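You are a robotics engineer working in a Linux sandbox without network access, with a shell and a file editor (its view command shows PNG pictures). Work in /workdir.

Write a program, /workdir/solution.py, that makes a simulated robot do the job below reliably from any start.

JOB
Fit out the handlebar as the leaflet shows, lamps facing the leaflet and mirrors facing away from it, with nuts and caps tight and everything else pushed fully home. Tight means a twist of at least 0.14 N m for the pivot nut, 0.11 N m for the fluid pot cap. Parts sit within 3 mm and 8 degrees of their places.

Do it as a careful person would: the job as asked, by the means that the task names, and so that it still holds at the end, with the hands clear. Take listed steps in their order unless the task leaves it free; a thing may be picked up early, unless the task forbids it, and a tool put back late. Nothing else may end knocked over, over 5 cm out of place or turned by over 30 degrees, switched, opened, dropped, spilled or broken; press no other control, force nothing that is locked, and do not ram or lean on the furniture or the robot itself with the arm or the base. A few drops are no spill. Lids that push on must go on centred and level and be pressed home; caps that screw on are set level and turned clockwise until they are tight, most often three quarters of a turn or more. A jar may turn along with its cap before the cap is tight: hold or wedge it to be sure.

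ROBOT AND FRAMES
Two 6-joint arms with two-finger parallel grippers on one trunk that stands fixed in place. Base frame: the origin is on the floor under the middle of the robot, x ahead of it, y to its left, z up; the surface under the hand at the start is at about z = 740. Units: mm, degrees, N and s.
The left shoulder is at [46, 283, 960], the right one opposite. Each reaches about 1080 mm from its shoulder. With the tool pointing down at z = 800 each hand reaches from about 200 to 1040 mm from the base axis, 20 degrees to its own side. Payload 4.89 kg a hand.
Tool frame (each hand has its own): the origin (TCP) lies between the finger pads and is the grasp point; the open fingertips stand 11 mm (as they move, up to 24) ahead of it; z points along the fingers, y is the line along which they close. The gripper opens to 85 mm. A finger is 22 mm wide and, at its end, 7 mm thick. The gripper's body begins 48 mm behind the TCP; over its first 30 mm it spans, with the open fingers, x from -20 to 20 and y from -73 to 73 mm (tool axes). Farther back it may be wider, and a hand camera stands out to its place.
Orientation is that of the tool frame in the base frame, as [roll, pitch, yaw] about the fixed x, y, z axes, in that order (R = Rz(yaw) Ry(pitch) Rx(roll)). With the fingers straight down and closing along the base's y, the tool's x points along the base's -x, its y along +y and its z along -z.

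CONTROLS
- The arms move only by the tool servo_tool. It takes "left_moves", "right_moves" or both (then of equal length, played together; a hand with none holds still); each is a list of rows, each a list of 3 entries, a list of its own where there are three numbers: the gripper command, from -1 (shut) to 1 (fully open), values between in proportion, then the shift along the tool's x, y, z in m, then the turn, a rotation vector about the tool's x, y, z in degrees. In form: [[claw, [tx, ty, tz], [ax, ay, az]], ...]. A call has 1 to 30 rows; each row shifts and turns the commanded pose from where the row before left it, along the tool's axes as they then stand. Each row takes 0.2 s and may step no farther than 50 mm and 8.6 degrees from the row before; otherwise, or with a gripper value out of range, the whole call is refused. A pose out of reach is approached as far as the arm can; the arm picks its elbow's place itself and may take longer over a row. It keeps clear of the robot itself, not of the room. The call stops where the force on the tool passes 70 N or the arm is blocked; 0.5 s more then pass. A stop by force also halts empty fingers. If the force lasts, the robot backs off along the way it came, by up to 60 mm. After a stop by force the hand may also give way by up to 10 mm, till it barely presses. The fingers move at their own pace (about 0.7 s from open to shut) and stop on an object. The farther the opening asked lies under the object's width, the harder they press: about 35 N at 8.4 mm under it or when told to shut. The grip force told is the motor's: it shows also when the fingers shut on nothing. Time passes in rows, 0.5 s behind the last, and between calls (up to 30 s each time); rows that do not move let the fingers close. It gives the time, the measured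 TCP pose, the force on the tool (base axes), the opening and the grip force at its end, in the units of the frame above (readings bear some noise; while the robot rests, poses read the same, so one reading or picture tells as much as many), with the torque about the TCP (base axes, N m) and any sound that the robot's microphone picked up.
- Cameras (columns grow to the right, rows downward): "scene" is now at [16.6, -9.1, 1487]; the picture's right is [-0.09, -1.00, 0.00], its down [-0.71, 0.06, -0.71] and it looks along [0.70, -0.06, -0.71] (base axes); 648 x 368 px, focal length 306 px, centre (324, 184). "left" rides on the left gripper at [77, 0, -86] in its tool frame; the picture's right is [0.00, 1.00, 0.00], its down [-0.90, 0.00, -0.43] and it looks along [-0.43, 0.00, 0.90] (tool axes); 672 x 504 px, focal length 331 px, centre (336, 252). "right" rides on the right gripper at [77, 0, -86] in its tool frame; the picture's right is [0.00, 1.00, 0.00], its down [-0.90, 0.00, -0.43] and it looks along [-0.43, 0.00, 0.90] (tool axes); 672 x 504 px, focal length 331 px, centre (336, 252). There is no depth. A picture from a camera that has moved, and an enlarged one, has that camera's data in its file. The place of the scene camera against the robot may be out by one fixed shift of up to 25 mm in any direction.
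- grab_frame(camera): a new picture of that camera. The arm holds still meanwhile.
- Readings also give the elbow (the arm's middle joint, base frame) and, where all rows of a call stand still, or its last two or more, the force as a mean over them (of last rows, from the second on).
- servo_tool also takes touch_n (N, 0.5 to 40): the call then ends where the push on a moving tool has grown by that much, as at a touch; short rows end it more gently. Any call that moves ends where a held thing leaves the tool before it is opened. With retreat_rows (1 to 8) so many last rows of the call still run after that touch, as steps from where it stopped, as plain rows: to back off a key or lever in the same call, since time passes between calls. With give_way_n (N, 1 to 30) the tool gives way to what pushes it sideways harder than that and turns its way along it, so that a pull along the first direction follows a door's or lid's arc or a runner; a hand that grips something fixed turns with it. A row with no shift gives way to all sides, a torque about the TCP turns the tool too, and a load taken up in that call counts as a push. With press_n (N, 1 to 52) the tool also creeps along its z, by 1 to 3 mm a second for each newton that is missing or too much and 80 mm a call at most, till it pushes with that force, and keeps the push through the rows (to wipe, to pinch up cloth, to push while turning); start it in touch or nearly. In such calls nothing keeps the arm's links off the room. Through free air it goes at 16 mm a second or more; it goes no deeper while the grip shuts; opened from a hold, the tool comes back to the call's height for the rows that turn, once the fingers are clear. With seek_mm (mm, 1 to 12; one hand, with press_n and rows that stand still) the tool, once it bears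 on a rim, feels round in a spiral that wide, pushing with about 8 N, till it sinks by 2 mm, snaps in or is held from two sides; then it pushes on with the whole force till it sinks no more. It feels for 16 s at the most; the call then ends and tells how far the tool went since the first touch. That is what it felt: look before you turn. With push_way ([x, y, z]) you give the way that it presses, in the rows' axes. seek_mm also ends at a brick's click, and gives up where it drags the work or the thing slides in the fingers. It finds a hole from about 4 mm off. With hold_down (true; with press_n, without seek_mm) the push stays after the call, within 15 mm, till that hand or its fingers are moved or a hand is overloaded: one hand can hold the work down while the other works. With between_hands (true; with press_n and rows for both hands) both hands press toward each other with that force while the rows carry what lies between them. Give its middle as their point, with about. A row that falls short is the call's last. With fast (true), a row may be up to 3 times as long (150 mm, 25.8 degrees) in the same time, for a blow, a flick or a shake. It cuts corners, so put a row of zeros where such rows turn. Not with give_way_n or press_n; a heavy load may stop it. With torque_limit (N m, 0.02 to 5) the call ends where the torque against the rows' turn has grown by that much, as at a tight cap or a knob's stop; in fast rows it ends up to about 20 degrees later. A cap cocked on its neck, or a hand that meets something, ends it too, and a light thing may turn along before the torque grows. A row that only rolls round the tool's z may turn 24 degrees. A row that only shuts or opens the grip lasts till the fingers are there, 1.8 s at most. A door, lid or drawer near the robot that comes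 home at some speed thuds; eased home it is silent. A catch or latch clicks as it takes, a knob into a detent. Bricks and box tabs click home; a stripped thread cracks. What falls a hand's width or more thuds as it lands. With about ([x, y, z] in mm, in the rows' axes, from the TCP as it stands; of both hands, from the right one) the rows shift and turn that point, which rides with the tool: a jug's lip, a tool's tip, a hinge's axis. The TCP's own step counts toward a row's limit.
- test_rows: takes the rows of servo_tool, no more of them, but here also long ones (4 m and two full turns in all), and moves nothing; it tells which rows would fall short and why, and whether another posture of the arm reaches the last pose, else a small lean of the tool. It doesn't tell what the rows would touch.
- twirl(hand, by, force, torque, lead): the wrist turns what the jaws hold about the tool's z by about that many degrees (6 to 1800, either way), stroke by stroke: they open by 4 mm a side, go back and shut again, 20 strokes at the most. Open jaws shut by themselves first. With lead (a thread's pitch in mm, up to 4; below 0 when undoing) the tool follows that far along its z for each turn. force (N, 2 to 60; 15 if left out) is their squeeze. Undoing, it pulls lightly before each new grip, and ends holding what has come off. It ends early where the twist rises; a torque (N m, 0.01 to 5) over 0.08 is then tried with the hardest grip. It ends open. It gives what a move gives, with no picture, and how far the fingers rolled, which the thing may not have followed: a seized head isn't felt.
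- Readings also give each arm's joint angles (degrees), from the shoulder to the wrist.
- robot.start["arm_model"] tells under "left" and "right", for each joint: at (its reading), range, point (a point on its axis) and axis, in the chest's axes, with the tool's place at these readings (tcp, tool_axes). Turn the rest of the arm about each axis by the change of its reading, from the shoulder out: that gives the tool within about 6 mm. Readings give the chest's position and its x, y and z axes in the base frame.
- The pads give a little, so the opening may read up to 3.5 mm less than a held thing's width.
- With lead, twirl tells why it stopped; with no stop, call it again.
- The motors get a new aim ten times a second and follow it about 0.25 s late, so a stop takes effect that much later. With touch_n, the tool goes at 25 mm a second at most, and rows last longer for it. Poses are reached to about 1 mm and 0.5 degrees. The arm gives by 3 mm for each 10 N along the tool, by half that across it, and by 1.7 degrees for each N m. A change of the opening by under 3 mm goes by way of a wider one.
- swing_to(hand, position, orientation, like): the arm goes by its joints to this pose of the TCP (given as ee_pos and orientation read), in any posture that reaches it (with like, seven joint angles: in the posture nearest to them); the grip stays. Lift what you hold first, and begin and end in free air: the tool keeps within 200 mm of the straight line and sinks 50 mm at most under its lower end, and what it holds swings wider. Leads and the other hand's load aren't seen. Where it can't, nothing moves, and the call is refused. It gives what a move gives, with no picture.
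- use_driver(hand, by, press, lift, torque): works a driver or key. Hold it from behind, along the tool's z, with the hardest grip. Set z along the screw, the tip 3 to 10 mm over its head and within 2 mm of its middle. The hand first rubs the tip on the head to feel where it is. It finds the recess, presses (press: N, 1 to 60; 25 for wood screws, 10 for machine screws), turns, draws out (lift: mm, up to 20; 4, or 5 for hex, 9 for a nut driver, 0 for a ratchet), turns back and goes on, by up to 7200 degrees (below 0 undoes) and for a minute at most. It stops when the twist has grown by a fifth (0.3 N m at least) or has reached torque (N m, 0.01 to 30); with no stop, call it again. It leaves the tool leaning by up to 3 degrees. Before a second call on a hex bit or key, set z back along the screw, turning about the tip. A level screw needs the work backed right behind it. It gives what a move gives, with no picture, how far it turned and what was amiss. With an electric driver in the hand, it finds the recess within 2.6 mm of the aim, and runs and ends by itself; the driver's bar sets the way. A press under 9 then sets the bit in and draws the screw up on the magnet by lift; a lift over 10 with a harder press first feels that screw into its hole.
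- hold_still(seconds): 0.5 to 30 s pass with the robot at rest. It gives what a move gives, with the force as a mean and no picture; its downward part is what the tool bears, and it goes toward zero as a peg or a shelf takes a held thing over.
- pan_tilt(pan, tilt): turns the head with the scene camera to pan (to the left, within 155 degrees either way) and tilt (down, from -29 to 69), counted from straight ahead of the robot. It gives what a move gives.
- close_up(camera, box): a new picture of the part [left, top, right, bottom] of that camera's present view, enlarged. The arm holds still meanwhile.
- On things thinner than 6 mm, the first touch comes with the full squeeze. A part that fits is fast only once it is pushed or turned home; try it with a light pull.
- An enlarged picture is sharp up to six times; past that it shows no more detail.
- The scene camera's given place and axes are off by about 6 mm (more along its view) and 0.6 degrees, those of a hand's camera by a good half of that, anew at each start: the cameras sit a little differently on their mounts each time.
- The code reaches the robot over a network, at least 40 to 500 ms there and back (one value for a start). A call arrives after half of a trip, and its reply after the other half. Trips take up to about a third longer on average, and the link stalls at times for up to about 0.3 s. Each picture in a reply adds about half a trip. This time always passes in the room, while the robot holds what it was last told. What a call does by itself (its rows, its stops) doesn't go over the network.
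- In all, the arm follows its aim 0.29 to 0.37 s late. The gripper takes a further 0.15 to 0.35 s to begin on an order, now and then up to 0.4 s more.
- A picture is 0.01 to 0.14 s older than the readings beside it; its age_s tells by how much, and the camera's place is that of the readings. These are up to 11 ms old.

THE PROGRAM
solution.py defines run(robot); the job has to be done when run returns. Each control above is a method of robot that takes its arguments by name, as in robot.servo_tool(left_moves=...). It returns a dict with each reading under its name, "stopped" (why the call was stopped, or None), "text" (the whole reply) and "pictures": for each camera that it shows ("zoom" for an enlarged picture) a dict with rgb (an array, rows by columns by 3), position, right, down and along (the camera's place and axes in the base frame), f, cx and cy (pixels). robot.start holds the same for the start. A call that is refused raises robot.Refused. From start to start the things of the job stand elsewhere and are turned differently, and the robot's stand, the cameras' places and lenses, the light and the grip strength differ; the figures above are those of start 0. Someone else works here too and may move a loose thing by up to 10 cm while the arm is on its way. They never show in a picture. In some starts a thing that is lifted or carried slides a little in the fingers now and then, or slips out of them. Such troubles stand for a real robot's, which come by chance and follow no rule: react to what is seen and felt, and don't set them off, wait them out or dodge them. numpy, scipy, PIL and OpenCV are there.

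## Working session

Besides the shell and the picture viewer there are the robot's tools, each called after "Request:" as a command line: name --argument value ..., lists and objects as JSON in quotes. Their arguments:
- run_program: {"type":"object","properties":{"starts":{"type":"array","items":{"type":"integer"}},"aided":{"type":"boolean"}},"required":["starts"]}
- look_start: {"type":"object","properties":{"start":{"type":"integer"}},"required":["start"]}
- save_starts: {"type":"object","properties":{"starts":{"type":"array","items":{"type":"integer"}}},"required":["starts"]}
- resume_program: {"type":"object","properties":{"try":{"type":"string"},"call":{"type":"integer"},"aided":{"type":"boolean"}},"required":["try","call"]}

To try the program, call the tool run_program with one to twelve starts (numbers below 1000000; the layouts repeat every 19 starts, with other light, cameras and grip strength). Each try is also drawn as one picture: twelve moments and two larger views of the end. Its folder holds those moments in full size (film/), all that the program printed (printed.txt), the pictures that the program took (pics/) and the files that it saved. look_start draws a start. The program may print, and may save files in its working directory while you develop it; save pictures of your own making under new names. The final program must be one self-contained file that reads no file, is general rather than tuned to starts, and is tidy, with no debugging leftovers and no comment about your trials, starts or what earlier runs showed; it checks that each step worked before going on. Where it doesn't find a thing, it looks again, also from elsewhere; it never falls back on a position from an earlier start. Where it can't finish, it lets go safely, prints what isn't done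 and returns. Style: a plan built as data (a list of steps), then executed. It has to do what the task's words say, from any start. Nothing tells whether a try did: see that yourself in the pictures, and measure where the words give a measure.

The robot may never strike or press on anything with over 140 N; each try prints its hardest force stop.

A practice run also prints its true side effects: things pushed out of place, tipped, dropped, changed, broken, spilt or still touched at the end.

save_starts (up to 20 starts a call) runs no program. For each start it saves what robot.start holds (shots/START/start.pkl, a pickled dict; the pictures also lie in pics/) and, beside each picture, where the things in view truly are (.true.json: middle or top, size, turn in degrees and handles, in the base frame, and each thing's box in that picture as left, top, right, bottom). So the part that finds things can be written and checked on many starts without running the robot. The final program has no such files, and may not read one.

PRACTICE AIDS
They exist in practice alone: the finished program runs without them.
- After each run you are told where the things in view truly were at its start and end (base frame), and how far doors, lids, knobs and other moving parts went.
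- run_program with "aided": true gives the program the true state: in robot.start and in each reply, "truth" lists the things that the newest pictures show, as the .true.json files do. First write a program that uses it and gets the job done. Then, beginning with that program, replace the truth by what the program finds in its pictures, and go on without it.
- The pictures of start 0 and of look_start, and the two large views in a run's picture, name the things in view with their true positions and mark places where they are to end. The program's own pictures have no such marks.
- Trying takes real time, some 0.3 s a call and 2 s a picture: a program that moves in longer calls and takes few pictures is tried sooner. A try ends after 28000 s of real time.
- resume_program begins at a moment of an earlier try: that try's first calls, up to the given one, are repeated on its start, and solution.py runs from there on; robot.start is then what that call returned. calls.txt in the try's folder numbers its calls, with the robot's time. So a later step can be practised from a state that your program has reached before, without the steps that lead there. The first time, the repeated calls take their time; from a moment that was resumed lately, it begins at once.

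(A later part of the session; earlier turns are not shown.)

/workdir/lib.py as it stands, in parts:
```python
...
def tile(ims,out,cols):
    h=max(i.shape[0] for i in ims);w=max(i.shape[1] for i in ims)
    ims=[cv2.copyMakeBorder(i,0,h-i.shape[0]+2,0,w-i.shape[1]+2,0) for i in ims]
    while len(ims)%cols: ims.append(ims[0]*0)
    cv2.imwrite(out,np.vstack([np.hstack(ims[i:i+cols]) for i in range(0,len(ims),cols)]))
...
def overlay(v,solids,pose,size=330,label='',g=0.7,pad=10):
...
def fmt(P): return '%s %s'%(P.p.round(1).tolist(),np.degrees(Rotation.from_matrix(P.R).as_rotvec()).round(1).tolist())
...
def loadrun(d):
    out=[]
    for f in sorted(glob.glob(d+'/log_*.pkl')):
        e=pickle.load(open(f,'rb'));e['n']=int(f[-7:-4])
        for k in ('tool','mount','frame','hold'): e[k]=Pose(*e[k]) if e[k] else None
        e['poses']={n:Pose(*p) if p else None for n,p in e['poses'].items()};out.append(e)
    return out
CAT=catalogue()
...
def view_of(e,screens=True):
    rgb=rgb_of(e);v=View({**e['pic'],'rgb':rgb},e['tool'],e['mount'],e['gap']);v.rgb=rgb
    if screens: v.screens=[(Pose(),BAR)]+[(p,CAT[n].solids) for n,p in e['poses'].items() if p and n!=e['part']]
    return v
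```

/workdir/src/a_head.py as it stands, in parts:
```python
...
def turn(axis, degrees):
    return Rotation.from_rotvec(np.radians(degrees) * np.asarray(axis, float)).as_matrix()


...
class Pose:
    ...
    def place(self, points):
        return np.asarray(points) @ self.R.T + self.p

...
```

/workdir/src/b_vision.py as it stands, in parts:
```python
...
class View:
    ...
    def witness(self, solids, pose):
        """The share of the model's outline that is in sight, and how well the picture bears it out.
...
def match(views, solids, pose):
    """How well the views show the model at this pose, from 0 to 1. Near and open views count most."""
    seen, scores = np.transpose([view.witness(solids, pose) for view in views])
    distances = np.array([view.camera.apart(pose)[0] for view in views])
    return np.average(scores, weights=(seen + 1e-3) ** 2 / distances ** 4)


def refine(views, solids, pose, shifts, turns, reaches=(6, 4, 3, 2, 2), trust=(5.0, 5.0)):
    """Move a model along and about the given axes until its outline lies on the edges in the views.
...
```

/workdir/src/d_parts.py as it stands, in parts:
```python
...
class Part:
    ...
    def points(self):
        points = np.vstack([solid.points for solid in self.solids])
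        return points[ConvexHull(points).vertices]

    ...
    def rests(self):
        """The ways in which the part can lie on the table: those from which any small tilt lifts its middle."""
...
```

Request:
run_program --starts '[10]' --aided true

```text
start 10: the program ran to its end; ended at 215 s after 66 calls; force stops 0; side effects: none; picture: runs/020_start10/film.png
truly, at the start (base frame, mm): ribbed grip middle [579.0, 258.0, 764.0], turned 180.0 degrees; brake lever middle [660.0, 148.0, 755.0], turned 90.0 degrees; ribbed grip middle [579.0, -338.0, 764.0], turned 0.0 degrees; brake lever middle [630.0, -237.0, 748.0], turned -90.0 degrees; bar-end weight middle [580.0, 376.0, 764.0], turned -180.0 degrees; yellow-button switch pod middle [542.0, 116.0, 764.0], turned 178.0 degrees; bar-end weight middle [580.0, -456.0, 764.0], turned 0.0 degrees; red-button switch pod middle [564.0, -201.0, 766.0], turned -7.0 degrees; handlebar mirror middle [846.0, 340.0, 836.0], turned -90.0 degrees; pivot nut middle [604.0, 59.0, 750.0], turned -109.0 degrees; fluid pot cap middle [638.0, -17.0, 747.0], turned -83.0 degrees; indicator lamp middle [659.0, 388.0, 770.0], turned -90.0 degrees; handlebar mirror middle [846.0, -420.0, 836.0], turned -90.0 degrees; pivot nut middle [645.0, -102.0, 750.0], turned -86.0 degrees; fluid pot cap middle [549.0, -114.0, 747.0], turned -76.0 degrees; indicator lamp middle [659.0, -468.0, 770.0], turned -90.0 degrees
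truly, at the end (base frame, mm): ribbed grip middle [579.0, 258.0, 764.0], turned 180.0 degrees; brake lever middle [660.0, 148.0, 755.0], turned 90.0 degrees; ribbed grip middle [579.0, -338.0, 764.0], turned 0.0 degrees; brake lever middle [675.0, -213.0, 757.0], turned 88.0 degrees; bar-end weight middle [580.0, 376.0, 764.0], turned -180.0 degrees; yellow-button switch pod middle [542.0, 116.0, 764.0], turned 178.0 degrees; red-button switch pod middle [564.0, -201.0, 766.0], turned -7.0 degrees; handlebar mirror middle [846.0, 340.0, 836.0], turned -90.0 degrees; pivot nut middle [604.0, 59.0, 750.0], turned -109.0 degrees; fluid pot cap middle [638.0, -17.0, 747.0], turned -83.0 degrees; indicator lamp middle [659.0, 388.0, 770.0], turned -90.0 degrees; handlebar mirror middle [846.0, -420.0, 836.0], turned -90.0 degrees; pivot nut middle [645.0, -102.0, 750.0], turned -86.0 degrees; fluid pot cap middle [549.0, -114.0, 747.0], turned -76.0 degrees; indicator lamp middle [659.0, -468.0, 770.0], turned -90.0 degrees; blue key middle [580.0, -40.0, 769.0], turned -90.0 degrees
lost ['right lever'] real 51
  36 RIGHT LEVER real 51
  36    SEARCH right lever
  55    missed by [0.8, 0.0, 3.5] [-0.0, 0.0, 0.0]
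  55    #9 search true [630.0, -237.0, 748.0] -90.0 90 minus est 
  78    #10 search true [630.0, -237.0, 748.0] -90.0 90 minus est 
  83    #11 search true [630.0, -237.0, 748.0] -90.0 90 minus est 
  83    found [-113.5, -269.1, -92.8] [119.0, 4.7, 128.3] match 0.90
  99    #12 sight true [630.0, -237.0, 748.0] -90.0 90 minus est [-4.2, -0.4, 3.3]
  99    sighted [-116.1, -269.7, -88.6] [110.2, 6.3, 132.0] grasp cost 102.0 tilt 13 twist -87
right lever: it is not between the fingers
 111    SEARCH right lever
 116    #13 search true [630.0, -237.0, 748.0] -90.0 90 minus est 
 137    #14 search true [630.0, -237.0, 748.0] -90.0 90 minus est 
 141    #15 search true [630.0, -237.0, 748.0] -90.0 90 minus est 
 141    found [-104.5, -269.6, -89.7] [-124.4, -4.7, 125.1] match 0.89
 157    #16 sight true [630.0, -237.0, 748.0] -90.0 90 minus est [0.1, -0.1, -4.1]
 157    sighted [-104.0, -270.5, -90.6] [-126.3, -6.5, 122.3] grasp cost 220.0 tilt 6 twist -90
 165    #17 pick_up true [630.0, -237.0, 748.0] -90.0 90 minus est [0.1, 0.9, -4.6]
 168    picked gap 11.9
 168    SET DOWN [-73.8, -99.2, -92.8] [-2.2, 39.9, 0.0] tilt 50
 178    #18 measure_hold true [679.0, -211.0, 775.0] 91.0 38 minus est [3.6, -0.2, -3.4]
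 200 down [-86.3, -97.8, -68.1] [96.1, 97.5, 43.2] 11.9 [-1.2, 0.8, 0.4] [([674.0, -213.0, 758.0], 87.0, 40, [736.0, 780.0])]
 202 open [-83.0, -98.2, -65.5] [96.1, 97.4, 43.2] 18.3 [-0.5, 1.6, -0.5] [([675.0, -213.0, 757.0], 88.0, 41, [737.0, 777.0])]
 204 back [-85.3, -98.1, -64.7] [96.1, 97.4, 43.2] 18.3 [-0.6, -0.2, 0.2] [([675.0, -213.0, 757.0], 88.0, 41, [737.0, 777.0])]
 205 back [-88.2, -96.8, -62.5] [96.1, 97.4, 43.2] 18.3 [0.2, -0.1, -0.4] [([675.0, -213.0, 757.0], 88.0, 41, [737.0, 777.0])]
 207 back [-89.6, -96.7, -60.7] [96.1, 97.5, 43.2] 18.3 [-0.8, -0.1, 0.6] [([675.0, -213.0, 757.0], 88.0, 41, [737.0, 777.0])]
 208 back [-92.9, -97.4, -58.4] [96.1, 97.4, 43.2] 18.3 [0.3, -0.7, 0.7] [([675.0, -213.0, 757.0], 88.0, 41, [737.0, 777.0])]
 210 back [-95.1, -97.3, -56.5] [96.1, 97.4, 43.2] 18.3 [0.7, 1.4, -0.2] [([675.0, -213.0, 757.0], 88.0, 41, [737.0, 777.0])]
 212 back [-96.9, -97.0, -54.8] [96.1, 97.4, 43.2] 18.3 [-0.5, -0.1, 0.6] [([675.0, -213.0, 757.0], 88.0, 41, [737.0, 777.0])]
 214 end [-164.0, -114.7, 0.5] [96.1, 97.5, 43.3] 18.3 [0.2, 0.6, -0.4] [([675.0, -213.0, 757.0], 88.0, 41, [737.0, 777.0])]
```

```bash
cd /workdir && cat /tmp/tg.txt | cut -c1-150; cat > t_lev.py <<'E'
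from lib import *
L=loadrun('runs/020_start10');part=CAT['right lever']
vs=[view_of(e) for e in L[8:11]]
print([fmt(r) for r in part.rests])
ims=[]
mid=np.array([-110,-197,0])
for r in part.rests[2:]:
  for h in (0,180):
    R=min((turn(Z,a)@r.R for a in range(360)),key=lambda R:-R[1,1]*(1 if h==0 else -1))
    P=Pose(r.p,R);P=P+(mid-P.place((part.points.max(0)+part.points.min(0))/2))*(1,1,0)
    P1=refine(vs,part.solids,P,[X,Y],[Z],(8,5,3,2));P2=refine(vs,part.solids,P1,[X,Y,Z],[X,Y,Z],(4,3,2,2))
    print(fmt(P1),'%.2f'%match(vs,part.solids,P1),[round(v.witness(part.solids,P1)[1],2) for v in vs],fmt(P2),'%.2f'%match(vs,part.solids,P2))
    ims+=[overlay(v,part.solids,P1,410,pad=4) for v in vs]
tile(ims,'pics/t.png',3)
E
timeout 200 python3 t_lev.py
```

```text
start 0
right switch pod  cost   0 tilt  0 twist  -86 room 15.0 fit True home room 8.8 own 2.6 rests 7  0.2s
left switch pod   cost   0 tilt  0 twist   77 room 15.0 fit True home room 8.8 own 2.6 rests 8  0.1s
left grip         cost   0 tilt  0 twist   90 room 11.5 fit True home room 8.1 own 2.8 rests 3  0.2s
right grip        cost   0 tilt  0 twist  -90 room 15.0 fit True home room 8.1 own 2.8 rests 3  0.2s
right weight      cost   0 tilt  0 twist  -90 room 15.0 fit True home room 4.5 own 3.3 rests 3  0.2s
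left weight       cost   0 tilt  0 twist   90 room 15.0 fit True home room 4.5 own 3.3 rests 3  0.2s
left lever        cost   0 tilt  0 twist   90 room 1.1 fit True home room 2.5 own 3.3 rests 4  0.2s
right lever       cost   0 tilt  0 twist  -90 room 5.4 fit True home room 2.5 own 3.3 rests 4  0.1s
right nut         cost   0 tilt  0 twist  -90 room 15.0 fit True home room 7.6 own 3.2 rests 3  0.3s
left nut          cost   0 tilt  0 twist   90 room 15.0 fit True home room 7.6 own 3.2 rests 3  0.2s
key               cost   0 tilt  0 twist   90 room 15.0 fit True home room 9.5 own 3.2 rests 1  0.2s
left cap          cost   0 tilt  0 twist   90 room 15.0 fit True home room 5.4 own 3.0 rests 3  0.2s
right cap         cost   0 tilt  0 twist  -15 room 7.0 fit True home room 5.4 own 3.0 rests 3  0.3s
display           cost   0 tilt  0 twist  -90 room 11.1 fit True home room 14.0 own 3.6 rests 6  0.2s
right indicator   cost   0 tilt  0 twist  -90 room 15.0 fit True home room 12.6 own 3.3 rests 5  0.1s
left indicator    cost   0 tilt  0 twist   90 room 15.0 fit True home room 12.6 own 3.3 rests 5  0.1s
headlamp          cost   0 tilt  0 twist   90 room 13.0 fit True home room 1.6 own 2.8 rests 6  0.1s
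left mirror       cost   0 tilt 40 twist    0 room 11.2 fit True home room 3.0 own 3.3 rests 2  0.1s
right mirror      cost   0 tilt 40 twist    0 room 11.2 fit True home room 3.0 own 3.3 rests 2  0.1s
start 1
left lever        cost   0 tilt  0 twist   90 room 1.1 fit True home room 2.5 own 3.3 rests 4  0.2s
right lever       cost   0 tilt  0 twist  -90 room 5.4 fit True home room 2.5 own 3.3 rests 4  0.1s
left nut          cost   0 tilt  0 twist   30 room 8.9 fit True home room 7.6 own 3.2 rests 3  0.3s
start 2
left lever        cost   0 tilt  0 twist   90 room 1.1 fit True home room 2.5 own 3.3 rests 4  0.2s
right lever       cost   0 tilt  0 twist  -90 room 5.4 fit True home room 2.5 own 3.3 rests 4  0.1s
start 3
left lever        cost   0 tilt  0 twist   90 room 1.1 fit True home room 2.5 own 3.3 rests 4  0.2s
right lever       cost   0 tilt  0 twist  -90 room 5.4 fit True home room 2.5 own 3.3 rests 4  0.1s
right nut         cost   0 tilt  0 twist  -15 room 2.0 fit True home room 7.6 own 3.2 rests 3  0.4s
start 4
left lever        cost   0 tilt  0 twist   90 room 1.1 fit True home room 2.5 own 3.3 rests 4  0.2s
right lever       cost   0 tilt  0 twist  -90 room 5.4 fit True home room 2.5 own 3.3 rests 4  0.1s
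left nut          cost   0 tilt  0 twist  -30 room 5.2 fit True home room 7.6 own 3.2 rests 3  0.4s
start 5
left lever        cost   0 tilt  0 twist   90 room 1.1 fit True home room 2.5 own 3.3 rests 4  0.2s
right lever       cost   0 tilt  0 twist  -90 room 5.4 fit True home room 2.5 own 3.3 rests 4  0.1s
start 6
left lever        cost   0 tilt  0 twist   90 room 1.1 fit True home room 2.5 own 3.3 rests 4  0.2s
right lever       cost   0 tilt  0 twist  -90 room 5.4 fit True home room 2.5 own 3.3 rests 4  0.1s
start 7
left lever        cost   0 tilt  0 twist   90 room 1.1 fit True home room 2.5 own 3.3 rests 4  0.2s
right lever       cost   0 tilt  0 twist  -90 room 5.4 fit True home room 2.5 own 3.3 rests 4  0.1s
left cap          cost   0 tilt  0 twist    0 room 2.5 fit True home room 5.4 own 3.0 rests 3  0.4s
start 8
left switch pod   cost   0 tilt  0 twist   91 room 5.6 fit True home room 8.8 own 2.6 rests 8  0.1s
left lever        cost   0 tilt  0 twist   90 room 1.1 fit True home room 2.5 own 3.3 rests 4  0.2s
right lever       cost   0 tilt  0 twist  -90 room 5.4 fit True home room 2.5 own 3.3 rests 4  0.1s
right nut         cost   0 tilt  0 twist  -15 room 1.3 fit True home room 7.6 own 3.2 rests 3  0.4s
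start 9
left lever        cost   0 tilt  0 twist   90 room 1.1 fit True home room 2.5 own 3.3 rests 4  0.2s
right lever       cost   0 tilt  0 twist  -90 room 5.4 fit True home room 2.5 own 3.3 rests 4  0.1s
start 10
left lever        cost   0 tilt  0 twist   90 room 1.1 fit True home room 2.5 own 3.3 rests 4  0.2s
right lever       cost   0 tilt  0 twist  -90 room 5.4 fit True home room 2.5 own 3.3 rests 4  0.1s
left cap          cost   0 tilt  0 twist   30 room 6.4 fit True home room 5.4 own 3.0 rests 3  0.3s
start 11
left lever        cost   0 tilt  0 twist   90 room 1.1 fit True home room 2.5 own 3.3 rests 4  0.2s
right lever       cost   0 tilt  0 twist  -90 room 5.4 fit True home room 2.5 own 3.3 rests 4  0.1s
right nut         cost   0 tilt  0 twist  -90 room 5.8 fit True home room 7.6 own 3.2 rests 3  0.3s
start 12
left lever        cost   0 tilt  0 twist   90 room 1.1 fit True home room 2.5 own 3.3 rests 4  0.2s
right lever       cost   0 tilt  0 twist  -90 room 5.4 fit True home room 2.5 own 3.3 rests 4  0.1s
left nut          cost  30 tilt 30 twist  -15 room 14.7 fit False home room 7.6 own 3.2 rests 3  6.7s
start 13
left lever        cost   0 tilt  0 twist   90 room 1.1 fit True home room 2.5 own 3.3 rests 4  0.2s
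right lever       cost   0 tilt  0 twist  -90 room 5.4 fit True home room 2.5 own 3.3 rests 4  0.1s
right cap         cost   0 tilt  0 twist  -15 room 3.6 fit True home room 5.4 own 3.0 rests 3  0.4s
start 14
left lever        cost   0 tilt  0 twist   90 room 1.1 fit True home room 2.5 own 3.3 rests 4  0.2s
right lever       cost   0 tilt  0 twist  -90 room 5.4 fit True home room 2.5 own 3.3 rests 4  0.1s
left nut          cost   0 tilt  0 twist   45 room 6.1 fit True home room 7.6 own 3.2 rests 3  0.3s
start 15
left lever        cost   0 tilt  0 twist   90 room 1.1 fit True home room 2.5 own 3.3 rests 4  0.2s
right lever       cost   0 tilt  0 twist  -90 room 5.4 fit True home room 2.5 own 3.3 rests 4  0.1s
right nut         cost   0 tilt  0 twist  -15 room 6.6 fit True home room 7.6 own 3.2 rests 3  0.3s
start 16
left lever        cost   0 tilt  0 twist   90 room 1.1 fit True home room 2.5 own 3.3 rests 4  0.2s
right lever       cost   0 tilt  0 twist  -90 room 5.4 fit True home room 2.5 own 3.3 rests 4  0.1s
right cap         cost   0 tilt  0 twist  -15 room 7.1 fit True home room 5.4 own 3.0 rests 3  0.3s
start 17
left lever        cost   0 tilt  0 twist   90 room 1.1 fit True home room 2.5 own 3.3 rests 4  0.2s
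right lever       cost   0 tilt  0 twist  -90 room 5.4 fit True home room 2.5 own 3.3 rests 4  0.1s
start 18
left lever        cost   0 tilt  0 twist   90 room 1.1 fit True home room 2.5 own 3.3 rests 4  0.2s
right lever       cost   0 tilt  0 twist  -90 room 5.4 fit True home room 2.5 own 3.3 rests 4  0.1s
left nut          cost   0 tilt  0 twist   45 room 6.2 fit True home room 7.6 own 3.2 rests 3  0.3s
['[-0.0, -0.0, -100.0] [0.0, 0.0, 0.0]', '[-0.0, -0.0, -88.0] [0.0, 180.0, 0.0]', '[-0.0, -0.0, -89.7] [8.0, -89.6, 0.0]', '[-0.0, -0.0, -89.7] [-5.0, 89.9, 0.0]']
[-101.6, -123.7, -89.7] [4.3, -89.9, -3.7] 0.88 [np.float64(0.89), np.float64(0.88), np.float64(0.86)] [-100.0, -124.1, -90.8] [4.1, -92.3, -4.4] 0.91
[-114.1, -268.6, -89.7] [124.3, 4.6, 124.2] 0.87 [np.float64(0.9), np.float64(0.87), np.float64(0.85)] [-113.3, -269.3, -93.2] [119.0, 4.6, 128.7] 0.89
[-115.8, -124.0, -89.7] [-3.0, 90.0, -2.1] 0.87 [np.float64(0.85), np.float64(0.9), np.float64(0.87)] [-116.4, -124.0, -89.1] [-2.4, 88.2, -0.7] 0.88
[-104.2, -269.4, -89.7] [-125.2, -2.5, 125.2] 0.86 [np.float64(0.84), np.float64(0.9), np.float64(0.82)] [-103.9, -269.3, -91.6] [-121.9, -5.2, 127.3] 0.88
```

View /workdir/pics/t.png

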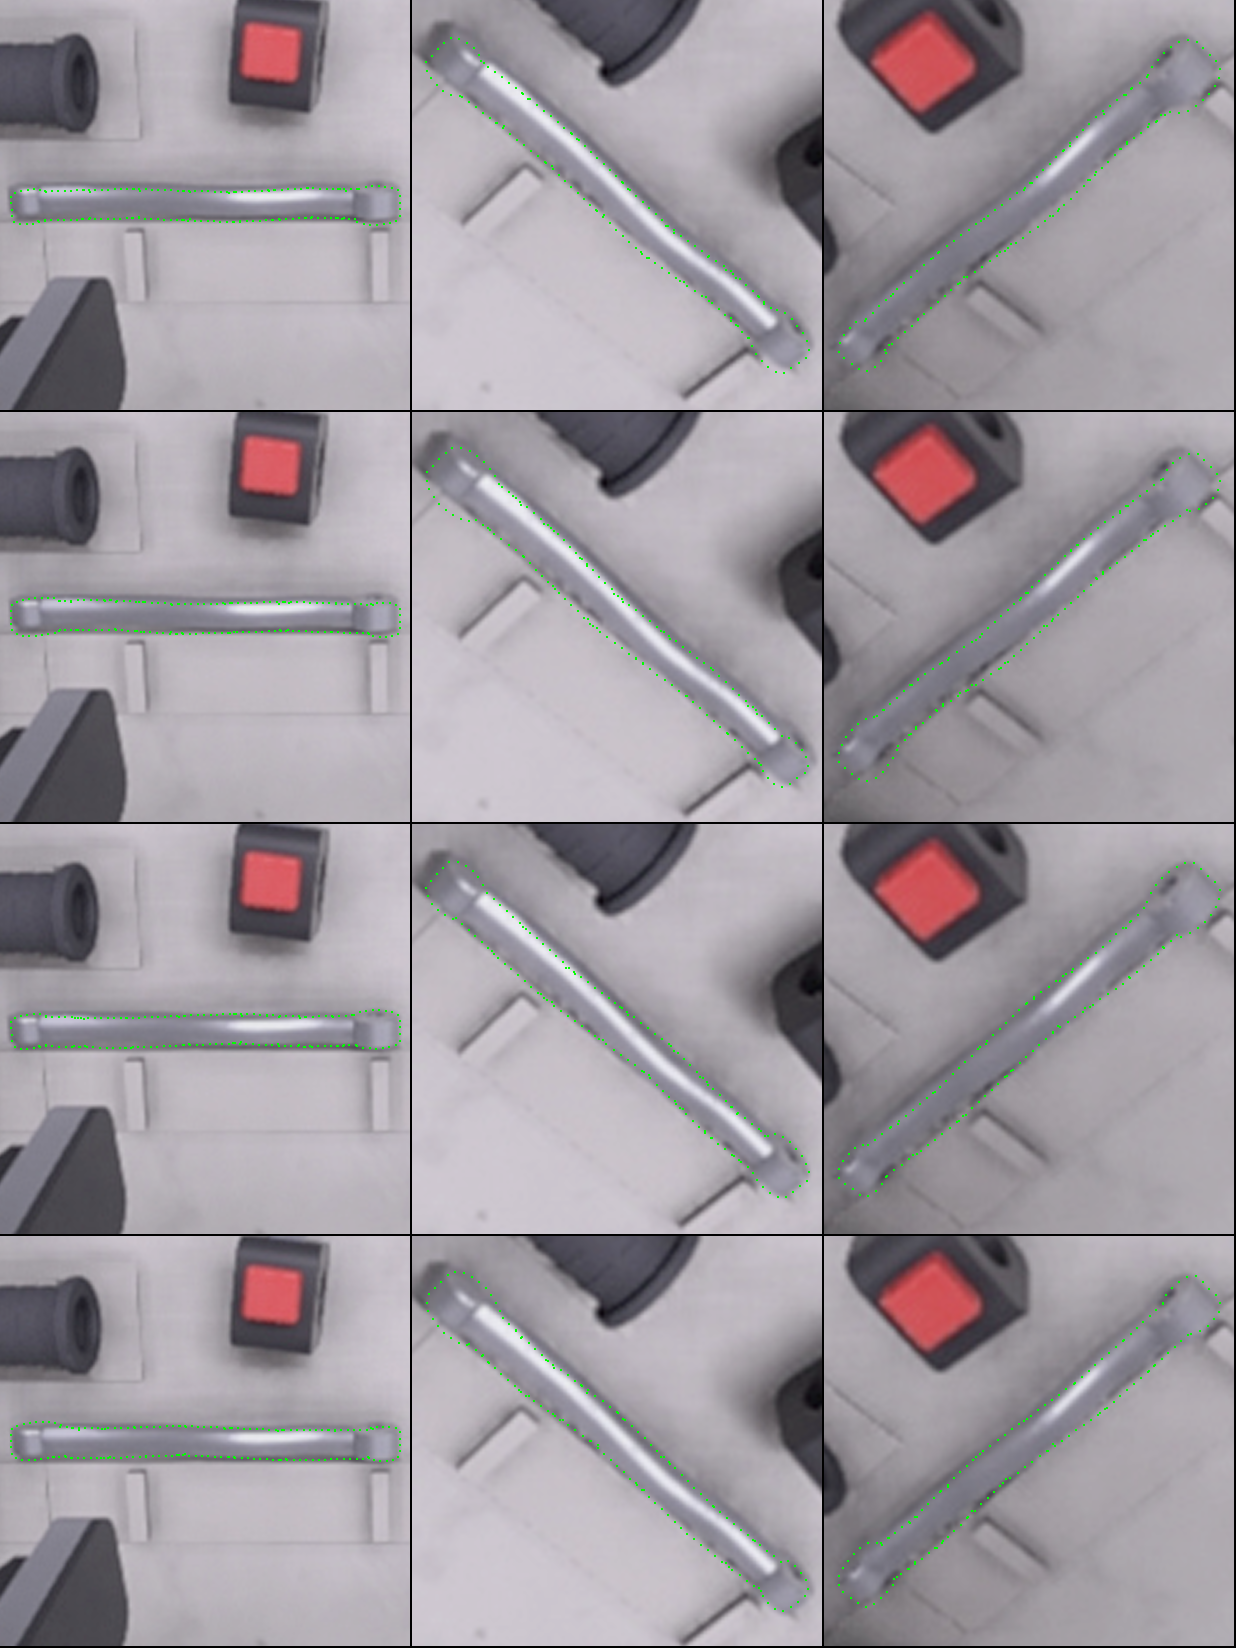

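```bash
cd /workdir; ls; ls src runs; wc -l src/*.py; cat build.sh
```

```text
ba.py
build.sh
cache11.py
cal0.pkl
calrun.py
dat0.py
data
dev.py
ex.py
ex2.py
explib.py
gen.py
geo.py
kin.py
lib.py
mkresume.py
mont.py
old
pics
proto_lib.py
proto_run.py
runs
shots
solution.py
src
start0
t_det.py
t_detect.py
t_grasp.py
t_hold.py
t_home.py
t_ik.py
t_leaf.py
t_lev.py
t_survey.py
t_w.py
tri.py
views.txt
zoomrun.py
runs:
002_start1
003_start0
004_start0
005_start0
006_start0
007_start0
008_start0
009_start0
010_start0
011_start0
011_start10
011_start12
011_start17
011_start5
011_start8
012_start0
013_start0
014_start0
015_start0
016_start20
016_start27
016_start29
016_start31
017_start31
018_start29
019_start29
020_start10

src:
a_head.py
b_vision.py
c_models.py
d_parts.py
e_hand.py
f_grasps.py
g_bench.py
h_fitter.py
i_plan.py
   60 src/a_head.py
  342 src/b_vision.py
   98 src/c_models.py
  178 src/d_parts.py
  135 src/e_hand.py
  163 src/f_grasps.py
  151 src/g_bench.py
  237 src/h_fitter.py
   30 src/i_plan.py
 1394 total
#!/bin/bash
cd /workdir
if [ "$1" = dev ]; then cat src/*.py dev.py $2 > solution.py; else cat src/*.py > solution.py; fi
python3 -c "import ast;ast.parse(open('solution.py').read())" && wc -l solution.py
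```

```bash
cd /workdir; cat src/a_head.py src/b_vision.py
```

```text
"""Fit out the handlebar as its leaflet shows.

The bar and the parts are found by laying the outlines of simple solid models over the pictures.
Lengths are in mm, angles in degrees, forces in N. The bar's frame has its origin in the middle of
the tube, x toward the leaflet, y to the left along the tube and z up. Each part's frame lies
parallel to it when the part is fitted.
"""
import itertools
from contextlib import suppress
from dataclasses import dataclass
from functools import cached_property, lru_cache

import cv2
import numpy as np
from scipy.optimize import least_squares
from scipy.spatial import ConvexHull
from scipy.spatial.transform import Rotation

X, Y, Z = np.eye(3)


# ---------------------------------------------------------------- poses

def turn(axis, degrees):
    return Rotation.from_rotvec(np.radians(degrees) * np.asarray(axis, float)).as_matrix()


def turn_between(start, end):
    """The rotation vector, in degrees and in the axes of start, that leads from start to end."""
    return np.degrees(Rotation.from_matrix(start.T @ end).as_rotvec())


def unit(vectors):
    vectors = np.asarray(vectors, float)
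    return vectors / np.linalg.norm(vectors, axis=-1, keepdims=True)


class Pose:
    def __init__(self, p=(0, 0, 0), R=np.eye(3)):
        self.p, self.R = np.array(p, float), np.array(R, float)

    def __matmul__(self, other):
        return Pose(self.place(other.p), self.R @ other.R)

    def __add__(self, shift):
        return Pose(self.p + shift, self.R)

    def __sub__(self, shift):
        return Pose(self.p - shift, self.R)

    def place(self, points):
        return np.asarray(points) @ self.R.T + self.p

    def inverse(self):
        return Pose(-self.p @ self.R, self.R.T)

    def apart(self, other):
        """Distance and angle to another pose."""
        return np.linalg.norm(self.p - other.p), np.linalg.norm(turn_between(self.R, other.R))


# ---------------------------------------------------------------- solid models

# Each colour is a mix of red, green and blue in which it outshines what lies around it,
# and the level that the mix passes on a surface of that colour (white paper being 1, 1, 1).
COLOURS = {
    "black": ((-1 / 3, -1 / 3, -1 / 3), -0.55),
    "pale": ((1 / 3, 1 / 3, 1 / 3), 0.45),
    "steel": ((-4, 0, 4), 0.03),
    "red": ((1, -1, 0), 0.15),
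    "yellow": ((0, 1, -1), 0.12),
    "orange": ((1, 0, -1), 0.25),
    "blue": ((-1, 0, 1), 0.08),
}
LEVELS = np.array([level for _, level in COLOURS.values()])
PALE, STEEL = (list(COLOURS).index(colour) for colour in ("pale", "steel"))
BALL = unit([d for d in itertools.product((-1, 0, 1), repeat=3) if any(d)])


class Solid:
    """A convex body. One without a colour only hides what lies behind it."""

    def __init__(self, points, colour=None):
        hull = ConvexHull(points)
        self.points, self.colour = hull.points[hull.vertices], colour
        self.planes = np.unique(hull.equations.round(4), axis=0)
        self.faces, self.volume = hull.points[hull.simplices], hull.volume

    def skin(self, pitch):
        """Points all over the surface, about this far apart."""
        points = []
        for face in self.faces:
            n = int(np.ptp(face, axis=0).max() / pitch * 1.5) + 1
            points.append(np.array([(i, j, n - i - j) for i in range(n + 1) for j in range(n + 1 - i)]) @ face / n)
        points = np.vstack(points)
        return np.vstack([self.points, points[np.unique((points // pitch), axis=0, return_index=True)[1]]])

    def hides(self, eye, points):
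        """Which of the points this body hides from the eye (all in the body's frame)."""
        height = self.planes[:, :3] @ eye + self.planes[:, 3] + 0.3
        rate = (points - eye) @ self.planes[:, :3].T
        crossing = -height / np.where(abs(rate) < 1e-9, 1e-9, rate)
        enter = np.where(rate < 0, crossing, 0).max(axis=1)
        leave = np.where(rate >= 0, crossing, 1).min(axis=1)
        return enter < np.minimum(leave, 1)


def block(colour, xs, ys, zs, fillet=0.0):
    corners = np.array(list(itertools.product(*[(min(s) + fillet, max(s) - fillet) for s in (xs, ys, zs)])))
    return Solid((corners[:, None] + fillet * BALL).reshape(-1, 3), colour)


def lathed(colour, axis, centre, profile, flats=(0, 0)):
    """A body of revolution from (height, radius) pairs; flats stretch it to a rounded rectangle."""
    angles = np.radians(np.arange(7.5, 360, 15))
    ring = np.c_[np.cos(angles), np.sin(angles)]
    across = np.delete(np.eye(3), np.argmax(abs(axis)), axis=0)
    rings = [(radius * ring + np.sign(ring) * flats) @ across + height * axis for height, radius in profile]
    return Solid(np.vstack(rings) + centre, colour)


def finger_solids(gap):
    """The pads, the links and the palm at this opening, in the tool frame."""
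    tip, inner = finger_reach(gap), gap / 2 - 0.5

    def mirrored(corners, sides):
        return Solid([(front * x, side * y, z) for x, y, z in corners for front in (1, -1) for side in sides])

    pad = [(11.5, inner, tip + 0.5), (11.5, inner + 7.5, tip + 0.5), (11.5, inner, tip - 38),
           (11.5, inner + 8, tip - 38), (8, inner + 14, tip - 38), (8, inner + 12, tip - 19)]
    joint = [(14, inner, tip - 39), (14, inner + 12, tip - 39), (8, inner + 30, tip - 40), (8, inner + 33, tip - 50),
             (20, inner, tip - 54), (20, inner + 12, tip - 52)]
    link = [(20, inner, tip - 54), (20, inner + 12, tip - 52), (8, inner + 33, tip - 50),
            (20, 8, -90), (20, 22, -95), (8, 43 + 0.35 * gap, -90)]
    knuckle = [(8, inner + 33, tip - 42), (8, inner + 25, tip - 48), (11, 35, -95)]
    knuckle += [(11, 63 + 0.12 * gap, z - 0.28 * gap) for z in (-58, -72)]
    palm = [(15, 16, -48), (20, 40, -62), (38, 40, -80), (38, 40, -150)]
    return [mirrored(palm, (1, -1))] + [mirrored(shape, (side,)) for shape in (pad, joint, link, knuckle)
                                        for side in (1, -1)]


def finger_reach(gap):
    """How far the fingertips stand ahead of the TCP at this opening."""
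    return np.sqrt(57.15 ** 2 - (gap / 2 - 5) ** 2) - 32.8


# ---------------------------------------------------------------- pictures

HAND_CAMERA = Pose((77, 0, -86), turn(Y, -25.47) @ turn(Z, 90))


@dataclass
class Outline:
    """Points on the visible outline of a model."""
    points: np.ndarray
    normals: np.ndarray
    colours: np.ndarray


class View:
    """A picture of a hand's camera. Screens are (pose, solids) pairs of things that may be in the way."""

    def __init__(self, picture, tool, mount, gap):
        self.tool, self.mount, self.fingers, self.screens = tool, mount, finger_solids(gap), []
        self.f, self.centre = picture["f"], np.array([picture["cx"], picture["cy"]])
        rgb = cv2.GaussianBlur(picture["rgb"].astype(np.float32), (0, 0), 0.8)
        self.height, self.width = rgb.shape[:2]
        unclipped = rgb[rgb.max(axis=2) < 253]
        light = unclipped.mean(axis=1)
        white = np.median(unclipped[light >= np.percentile(light, 75)], axis=0)
        balanced = np.where(rgb < 250, rgb / white, (rgb / white).max(axis=2, keepdims=True))
        self.mixes = np.array([balanced @ np.float32(mix) for mix, _ in COLOURS.values()])
        self._edge_maps = {}

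    @property
    def camera(self):
        return self.tool @ self.mount

    def project(self, points):
        camera = self.camera
        local = (points - camera.p) @ camera.R
        return local[..., :2] / np.maximum(local[..., 2:], 1) * self.f + self.centre

    def covers(self, pixels, margin=4):
        return ((pixels > margin) & (pixels < (self.width - margin, self.height - margin))).all(axis=-1)

    def sample(self, colours, pixels):
        """The mix of each row's colour at that row's pixels."""
        values = np.zeros(pixels.shape[:2], np.float32)
        for colour in np.unique(colours):
            rows = colours == colour
            values[rows] = cv2.remap(self.mixes[colour], (pixels[rows] - 0.5).astype(np.float32), None,
                                     cv2.INTER_LINEAR, borderMode=cv2.BORDER_REPLICATE)
        return values

    def hidden(self, points):
        hidden, camera = np.zeros(len(points), bool), self.camera
        for pose, solids in [(self.tool, self.fingers)] + self.screens:
            back = pose.inverse()
            eye, local = back.place(camera.p), back.place(points)
            for solid in solids:
                hidden |= solid.hides(eye, local)
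        return hidden

    def outline(self, solids, pose, spacing=3.0, screened=True):
        """The model's outline as this camera would see it, a point every few pixels."""
        pieces = []
        for solid in (s for s in solids if s.colour):
            corners = pose.place(solid.points)
            pixels = self.project(corners)
            ring = cv2.convexHull(pixels.astype(np.float32), returnPoints=False)[:, 0]
            ring = np.append(ring, ring[0])
            sides = np.diff(pixels[ring], axis=0)
            run = np.append(0, np.cumsum(np.linalg.norm(sides, axis=1)))
            marks = np.linspace(0, run[-1], int(np.clip(run[-1] / spacing, 4, 300)), endpoint=False)
            side = np.searchsorted(run, marks, side="right") - 1
            points = np.transpose([np.interp(marks, run, corners[ring, k]) for k in range(3)])
            pieces.append((points, unit(sides[side] @ [[0, -1], [1, 0]]),
                           np.full(len(marks), list(COLOURS).index(solid.colour))))
        points, normals, colours = (np.concatenate(column) for column in zip(*pieces))
        beside = points + 0.5 * normals @ self.camera.R[:, :2].T
        back = pose.inverse()
        eye, near, keep = back.place(self.camera.p), back.place(beside), np.ones(len(points), bool)
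        for solid in solids:
            alike = np.array(list(COLOURS))[colours[keep]] == solid.colour
            keep[keep] = ~solid.hides(eye, np.where(alike[:, None], 2 * near[keep] - eye, near[keep]))
        if screened:
            keep &= self.covers(self.project(points))
        if screened and keep.any():
            keep[keep] = ~self.hidden(beside[keep])
        return Outline(points[keep], normals[keep], colours[keep])

    def edges(self, outline, reach):
        """For each outline point: how far out along its normal the picture has an edge, and how clear it is."""
        steps = np.arange(-reach - 1.5, reach + 1.6, 0.5)
        pixels = self.project(outline.points)[:, None] + steps[:, None] * outline.normals[:, None]
        values = self.sample(outline.colours, pixels)
        drop, steps = values[:, :-4] - values[:, 4:], steps[2:-2]
        shiny = outline.colours == STEEL  # it may be lighter or darker than what lies beside it
        light = self.sample(np.full(shiny.sum(), PALE), pixels[shiny])
        drop[shiny] += abs(light[:, :-4] - light[:, 4:])
        before, middle, after = drop[:, :-2], drop[:, 1:-1], drop[:, 2:]
        peaks = np.where((middle >= before) & (middle > after), np.maximum(middle, 0), 0)
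        best = np.argmax(np.minimum(peaks, 0.2) * np.exp(-(steps[1:-1] / reach) ** 2), axis=1)
        pick = np.arange(len(best)), best
        bend = np.minimum(before[pick] - 2 * middle[pick] + after[pick], -1e-6)
        offset = steps[1:-1][best] + np.clip(0.25 * (before[pick] - after[pick]) / bend, -0.25, 0.25)
        return offset, np.clip((peaks[pick] - 0.02) / 0.06, 0, 1)

    def edge_map(self, colour):
        """Per direction of the outward normal, how well each pixel lies near an edge of this colour."""
        if colour not in self._edge_maps:
            mix, level = self.mixes[colour], LEVELS[colour]
            slope = -np.dstack([cv2.Sobel(mix, -1, 1, 0), cv2.Sobel(mix, -1, 0, 1)]) / 4
            size = np.linalg.norm(slope, axis=2) + 1e-6
            clear = np.clip((size - 0.02) / 0.08, 0, 1) * (cv2.dilate(mix, np.ones((5, 5))) > level)
            maps = []
            for angle in np.arange(16) * np.pi / 8:
                along = np.maximum(slope @ np.float32([np.cos(angle), np.sin(angle)]) / size, 0)
                maps.append(cv2.blur(np.float32(clear * along ** 6), (3, 3)))
            self._edge_maps[colour] = np.array(maps)
        return self._edge_maps[colour]

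    def lookup(self, image, points):
        """What an image of the picture's size holds where these points appear."""
        pixels = self.project(points).astype(int)
        return image[..., pixels[..., 1].clip(0, self.height - 1), pixels[..., 0].clip(0, self.width - 1)]

    def tinted(self, solids):
        """The pixels that have one of the model's colours."""
        colours = [list(COLOURS).index(colour) for colour in {solid.colour for solid in solids} if colour]
        return np.any([cv2.dilate(self.mixes[c], np.ones((7, 7))) > LEVELS[c] + 0.03 for c in colours], axis=0)

    def unexplained(self):
        """The pixels that show neither the fingers nor a thing that is known already."""
        image = np.ones((self.height, self.width), np.uint8)
        for pose, solids in [(self.tool, self.fingers)] + self.screens:
            for solid in (s for s in solids if s.colour != "blue"):
                pixels = self.project(pose.place(solid.points)).clip(-5000, 5000).astype(np.int32)
                cv2.fillConvexPoly(image, cv2.convexHull(pixels), 0)
        return cv2.erode(image, np.ones((7, 7))) > 0

    def likeness(self, solids, pose, shifts):
        """A rough score for the model's outline at each of many shifts from the pose."""
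        outline = self.outline(solids, pose, spacing=5, screened=False)
        pixels = self.project(outline.points[:, None] + shifts).astype(int)
        columns, rows = pixels[..., 0].clip(0, self.width - 1), pixels[..., 1].clip(0, self.height - 1)
        ways = np.round(np.arctan2(outline.normals[:, 1], outline.normals[:, 0]) * 8 / np.pi).astype(int) % 16
        scores = np.zeros(len(shifts))
        for colour in np.unique(outline.colours):
            own = outline.colours == colour
            scores += self.edge_map(colour)[ways[own, None], rows[own], columns[own]].sum(axis=0)
        return scores / max(len(ways), 1)

    def witness(self, solids, pose):
        """The share of the model's outline that is in sight, and how well the picture bears it out.

        Each of the model's colours has to agree, and a glimpse of the model does not count in full.
        """
        outline = self.outline(solids, pose)
        if len(outline.points) < 8:
            return 0.0, 0.0
        offset, clear = self.edges(outline, 3)
        inside = self.project(outline.points)[:, None] - np.array([[1.5], [3.0]]) * outline.normals[:, None]
        tinted = self.sample(outline.colours, inside).max(axis=1) > LEVELS[outline.colours]
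        borne = clear * tinted * np.exp(-(offset / 2) ** 4)
        worst = ((np.bincount(outline.colours, borne) + 5 * borne.mean()) / (np.bincount(outline.colours) + 5)).min()
        seen = len(borne) / len(self.outline(solids, pose, screened=False).points)
        return seen, min(1, seen / 0.4) * (2 * borne.mean() + worst) / 3


def match(views, solids, pose):
    """How well the views show the model at this pose, from 0 to 1. Near and open views count most."""
    seen, scores = np.transpose([view.witness(solids, pose) for view in views])
    distances = np.array([view.camera.apart(pose)[0] for view in views])
    return np.average(scores, weights=(seen + 1e-3) ** 2 / distances ** 4)


def refine(views, solids, pose, shifts, turns, reaches=(6, 4, 3, 2, 2), trust=(5.0, 5.0)):
    """Move a model along and about the given axes until its outline lies on the edges in the views.

    trust tells by how many mm and degrees the given pose may be off.
    """
    freedom = np.array([np.r_[axis, 0, 0, 0] for axis in shifts] + [np.r_[0, 0, 0, axis] for axis in turns])
    stiffness = np.diag([trust[0] ** -2] * len(shifts) + [trust[1] ** -2] * len(turns))
    moved = np.zeros(len(freedom))
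    for reach in reaches:
        slopes, offsets, weights = [], [], []
        for view in views:
            outline = view.outline(solids, pose)
            offset, clear = view.edges(outline, reach)
            pixels, arms = view.project(outline.points), outline.points - pose.p
            nudged = [view.project(outline.points + f[:3] + np.cross(np.radians(f[3:]), arms)) for f in freedom]
            slopes.append(np.transpose([((n - pixels) * outline.normals).sum(axis=1) for n in nudged]))
            offsets.append(offset)
            weights.append(clear)
        slopes, offsets, weights = np.concatenate(slopes), np.concatenate(offsets), np.concatenate(weights)
        step = np.zeros(len(freedom))
        for scale in (1, 0.5, 0.25, 0.25):
            robust = 0.3 * weights / (1 + ((offsets - slopes @ step) / (scale * reach)) ** 2)
            step = np.linalg.solve(slopes.T * robust @ slopes + stiffness,
                                   slopes.T @ (robust * offsets) - stiffness @ moved)
        moved += step
        change = step @ freedom
        pose = Pose(pose.p + change[:3], turn(change[3:], 1) @ pose.R)
    return pose


def sweep(view, solids, poses, area, keep=4, pitch=2.5, tile=80):
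    """Slide a model over an area, in each of the poses, and return the likeliest places."""
    grid = np.array([(x, y, 0) for x in np.arange(*area[:, 0], pitch) for y in np.arange(*area[:, 1], pitch)])
    grid = grid[view.covers(view.project(grid + poses[0].p), -40)]
    centres = np.array([solid.points.mean(axis=0) for solid in solids if solid.colour])
    tinted = view.tinted(solids)
    masks = np.array([tinted, tinted & view.unexplained()])
    hits = []
    for pose in poses:
        shifts = grid[view.lookup(tinted, grid + pose.place(centres[0]))]
        shifts = shifts[view.covers(view.project(shifts + pose.place(centres.mean(axis=0))), 8)]
        shares = view.lookup(masks, shifts[:, None] + pose.place(centres)).mean(axis=2)
        shifts = shifts[(shares[0] > 0.65) & (shares[1] > 0.3)]
        tiles = (shifts // tile) @ (100, 1, 0)
        for number in np.unique(tiles):
            near = shifts[tiles == number]
            scores = view.likeness(solids, pose + near.mean(axis=0), near - near.mean(axis=0))
            hits.append((scores.max(), pose + near[scores.argmax()]))
    best = []
    for _, pose in sorted(hits, key=lambda hit: -hit[0]):
        if len(best) < keep and all(pose.apart(other)[0] > 8 or pose.apart(other)[1] > 25 for other in best):
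            best.append(pose)
    return best


def calibrate(views, solids, pose):
    """Find how a hand's camera really sits, together with the pose of a model that it saw from several sides."""
    spread = np.array([4, 4, 4, 0.4, 0.4, 0.4, 20, 20, 20, 5])

    def unpack(x):
        return HAND_CAMERA @ Pose(x[:3], turn(x[3:6], 1)), Pose(pose.p + x[6:9], turn(Z, x[9]) @ pose.R)

    def misses(x, marks):
        seat, model = unpack(x)
        result = [0.5 * x / spread]
        for view, (points, normals, edges, clear) in zip(views, marks):
            view.mount = seat
            result.append(clear * ((view.project(model.place(points)) - edges) * normals).sum(axis=1))
        return np.concatenate(result)

    x = np.zeros(10)
    for reach in (8, 3, 2):
        (seat, model), marks = unpack(x), []
        for view in views:
            view.mount = seat
            own = refine([view], solids, model, [X, Y, Z], [Z], (14, 10, 6, 3)) if reach > 3 else model
            outline = view.outline(solids, own)
            offset, clear = view.edges(outline, min(reach, 3))
            marks.append((own.inverse().place(outline.points), outline.normals,
                          view.project(outline.points) + offset[:, None] * outline.normals, clear))
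        x = least_squares(misses, x, args=(marks,), loss="cauchy", f_scale=reach / 4, x_scale=spread).x
    misses(x, marks)
    return unpack(x)
```

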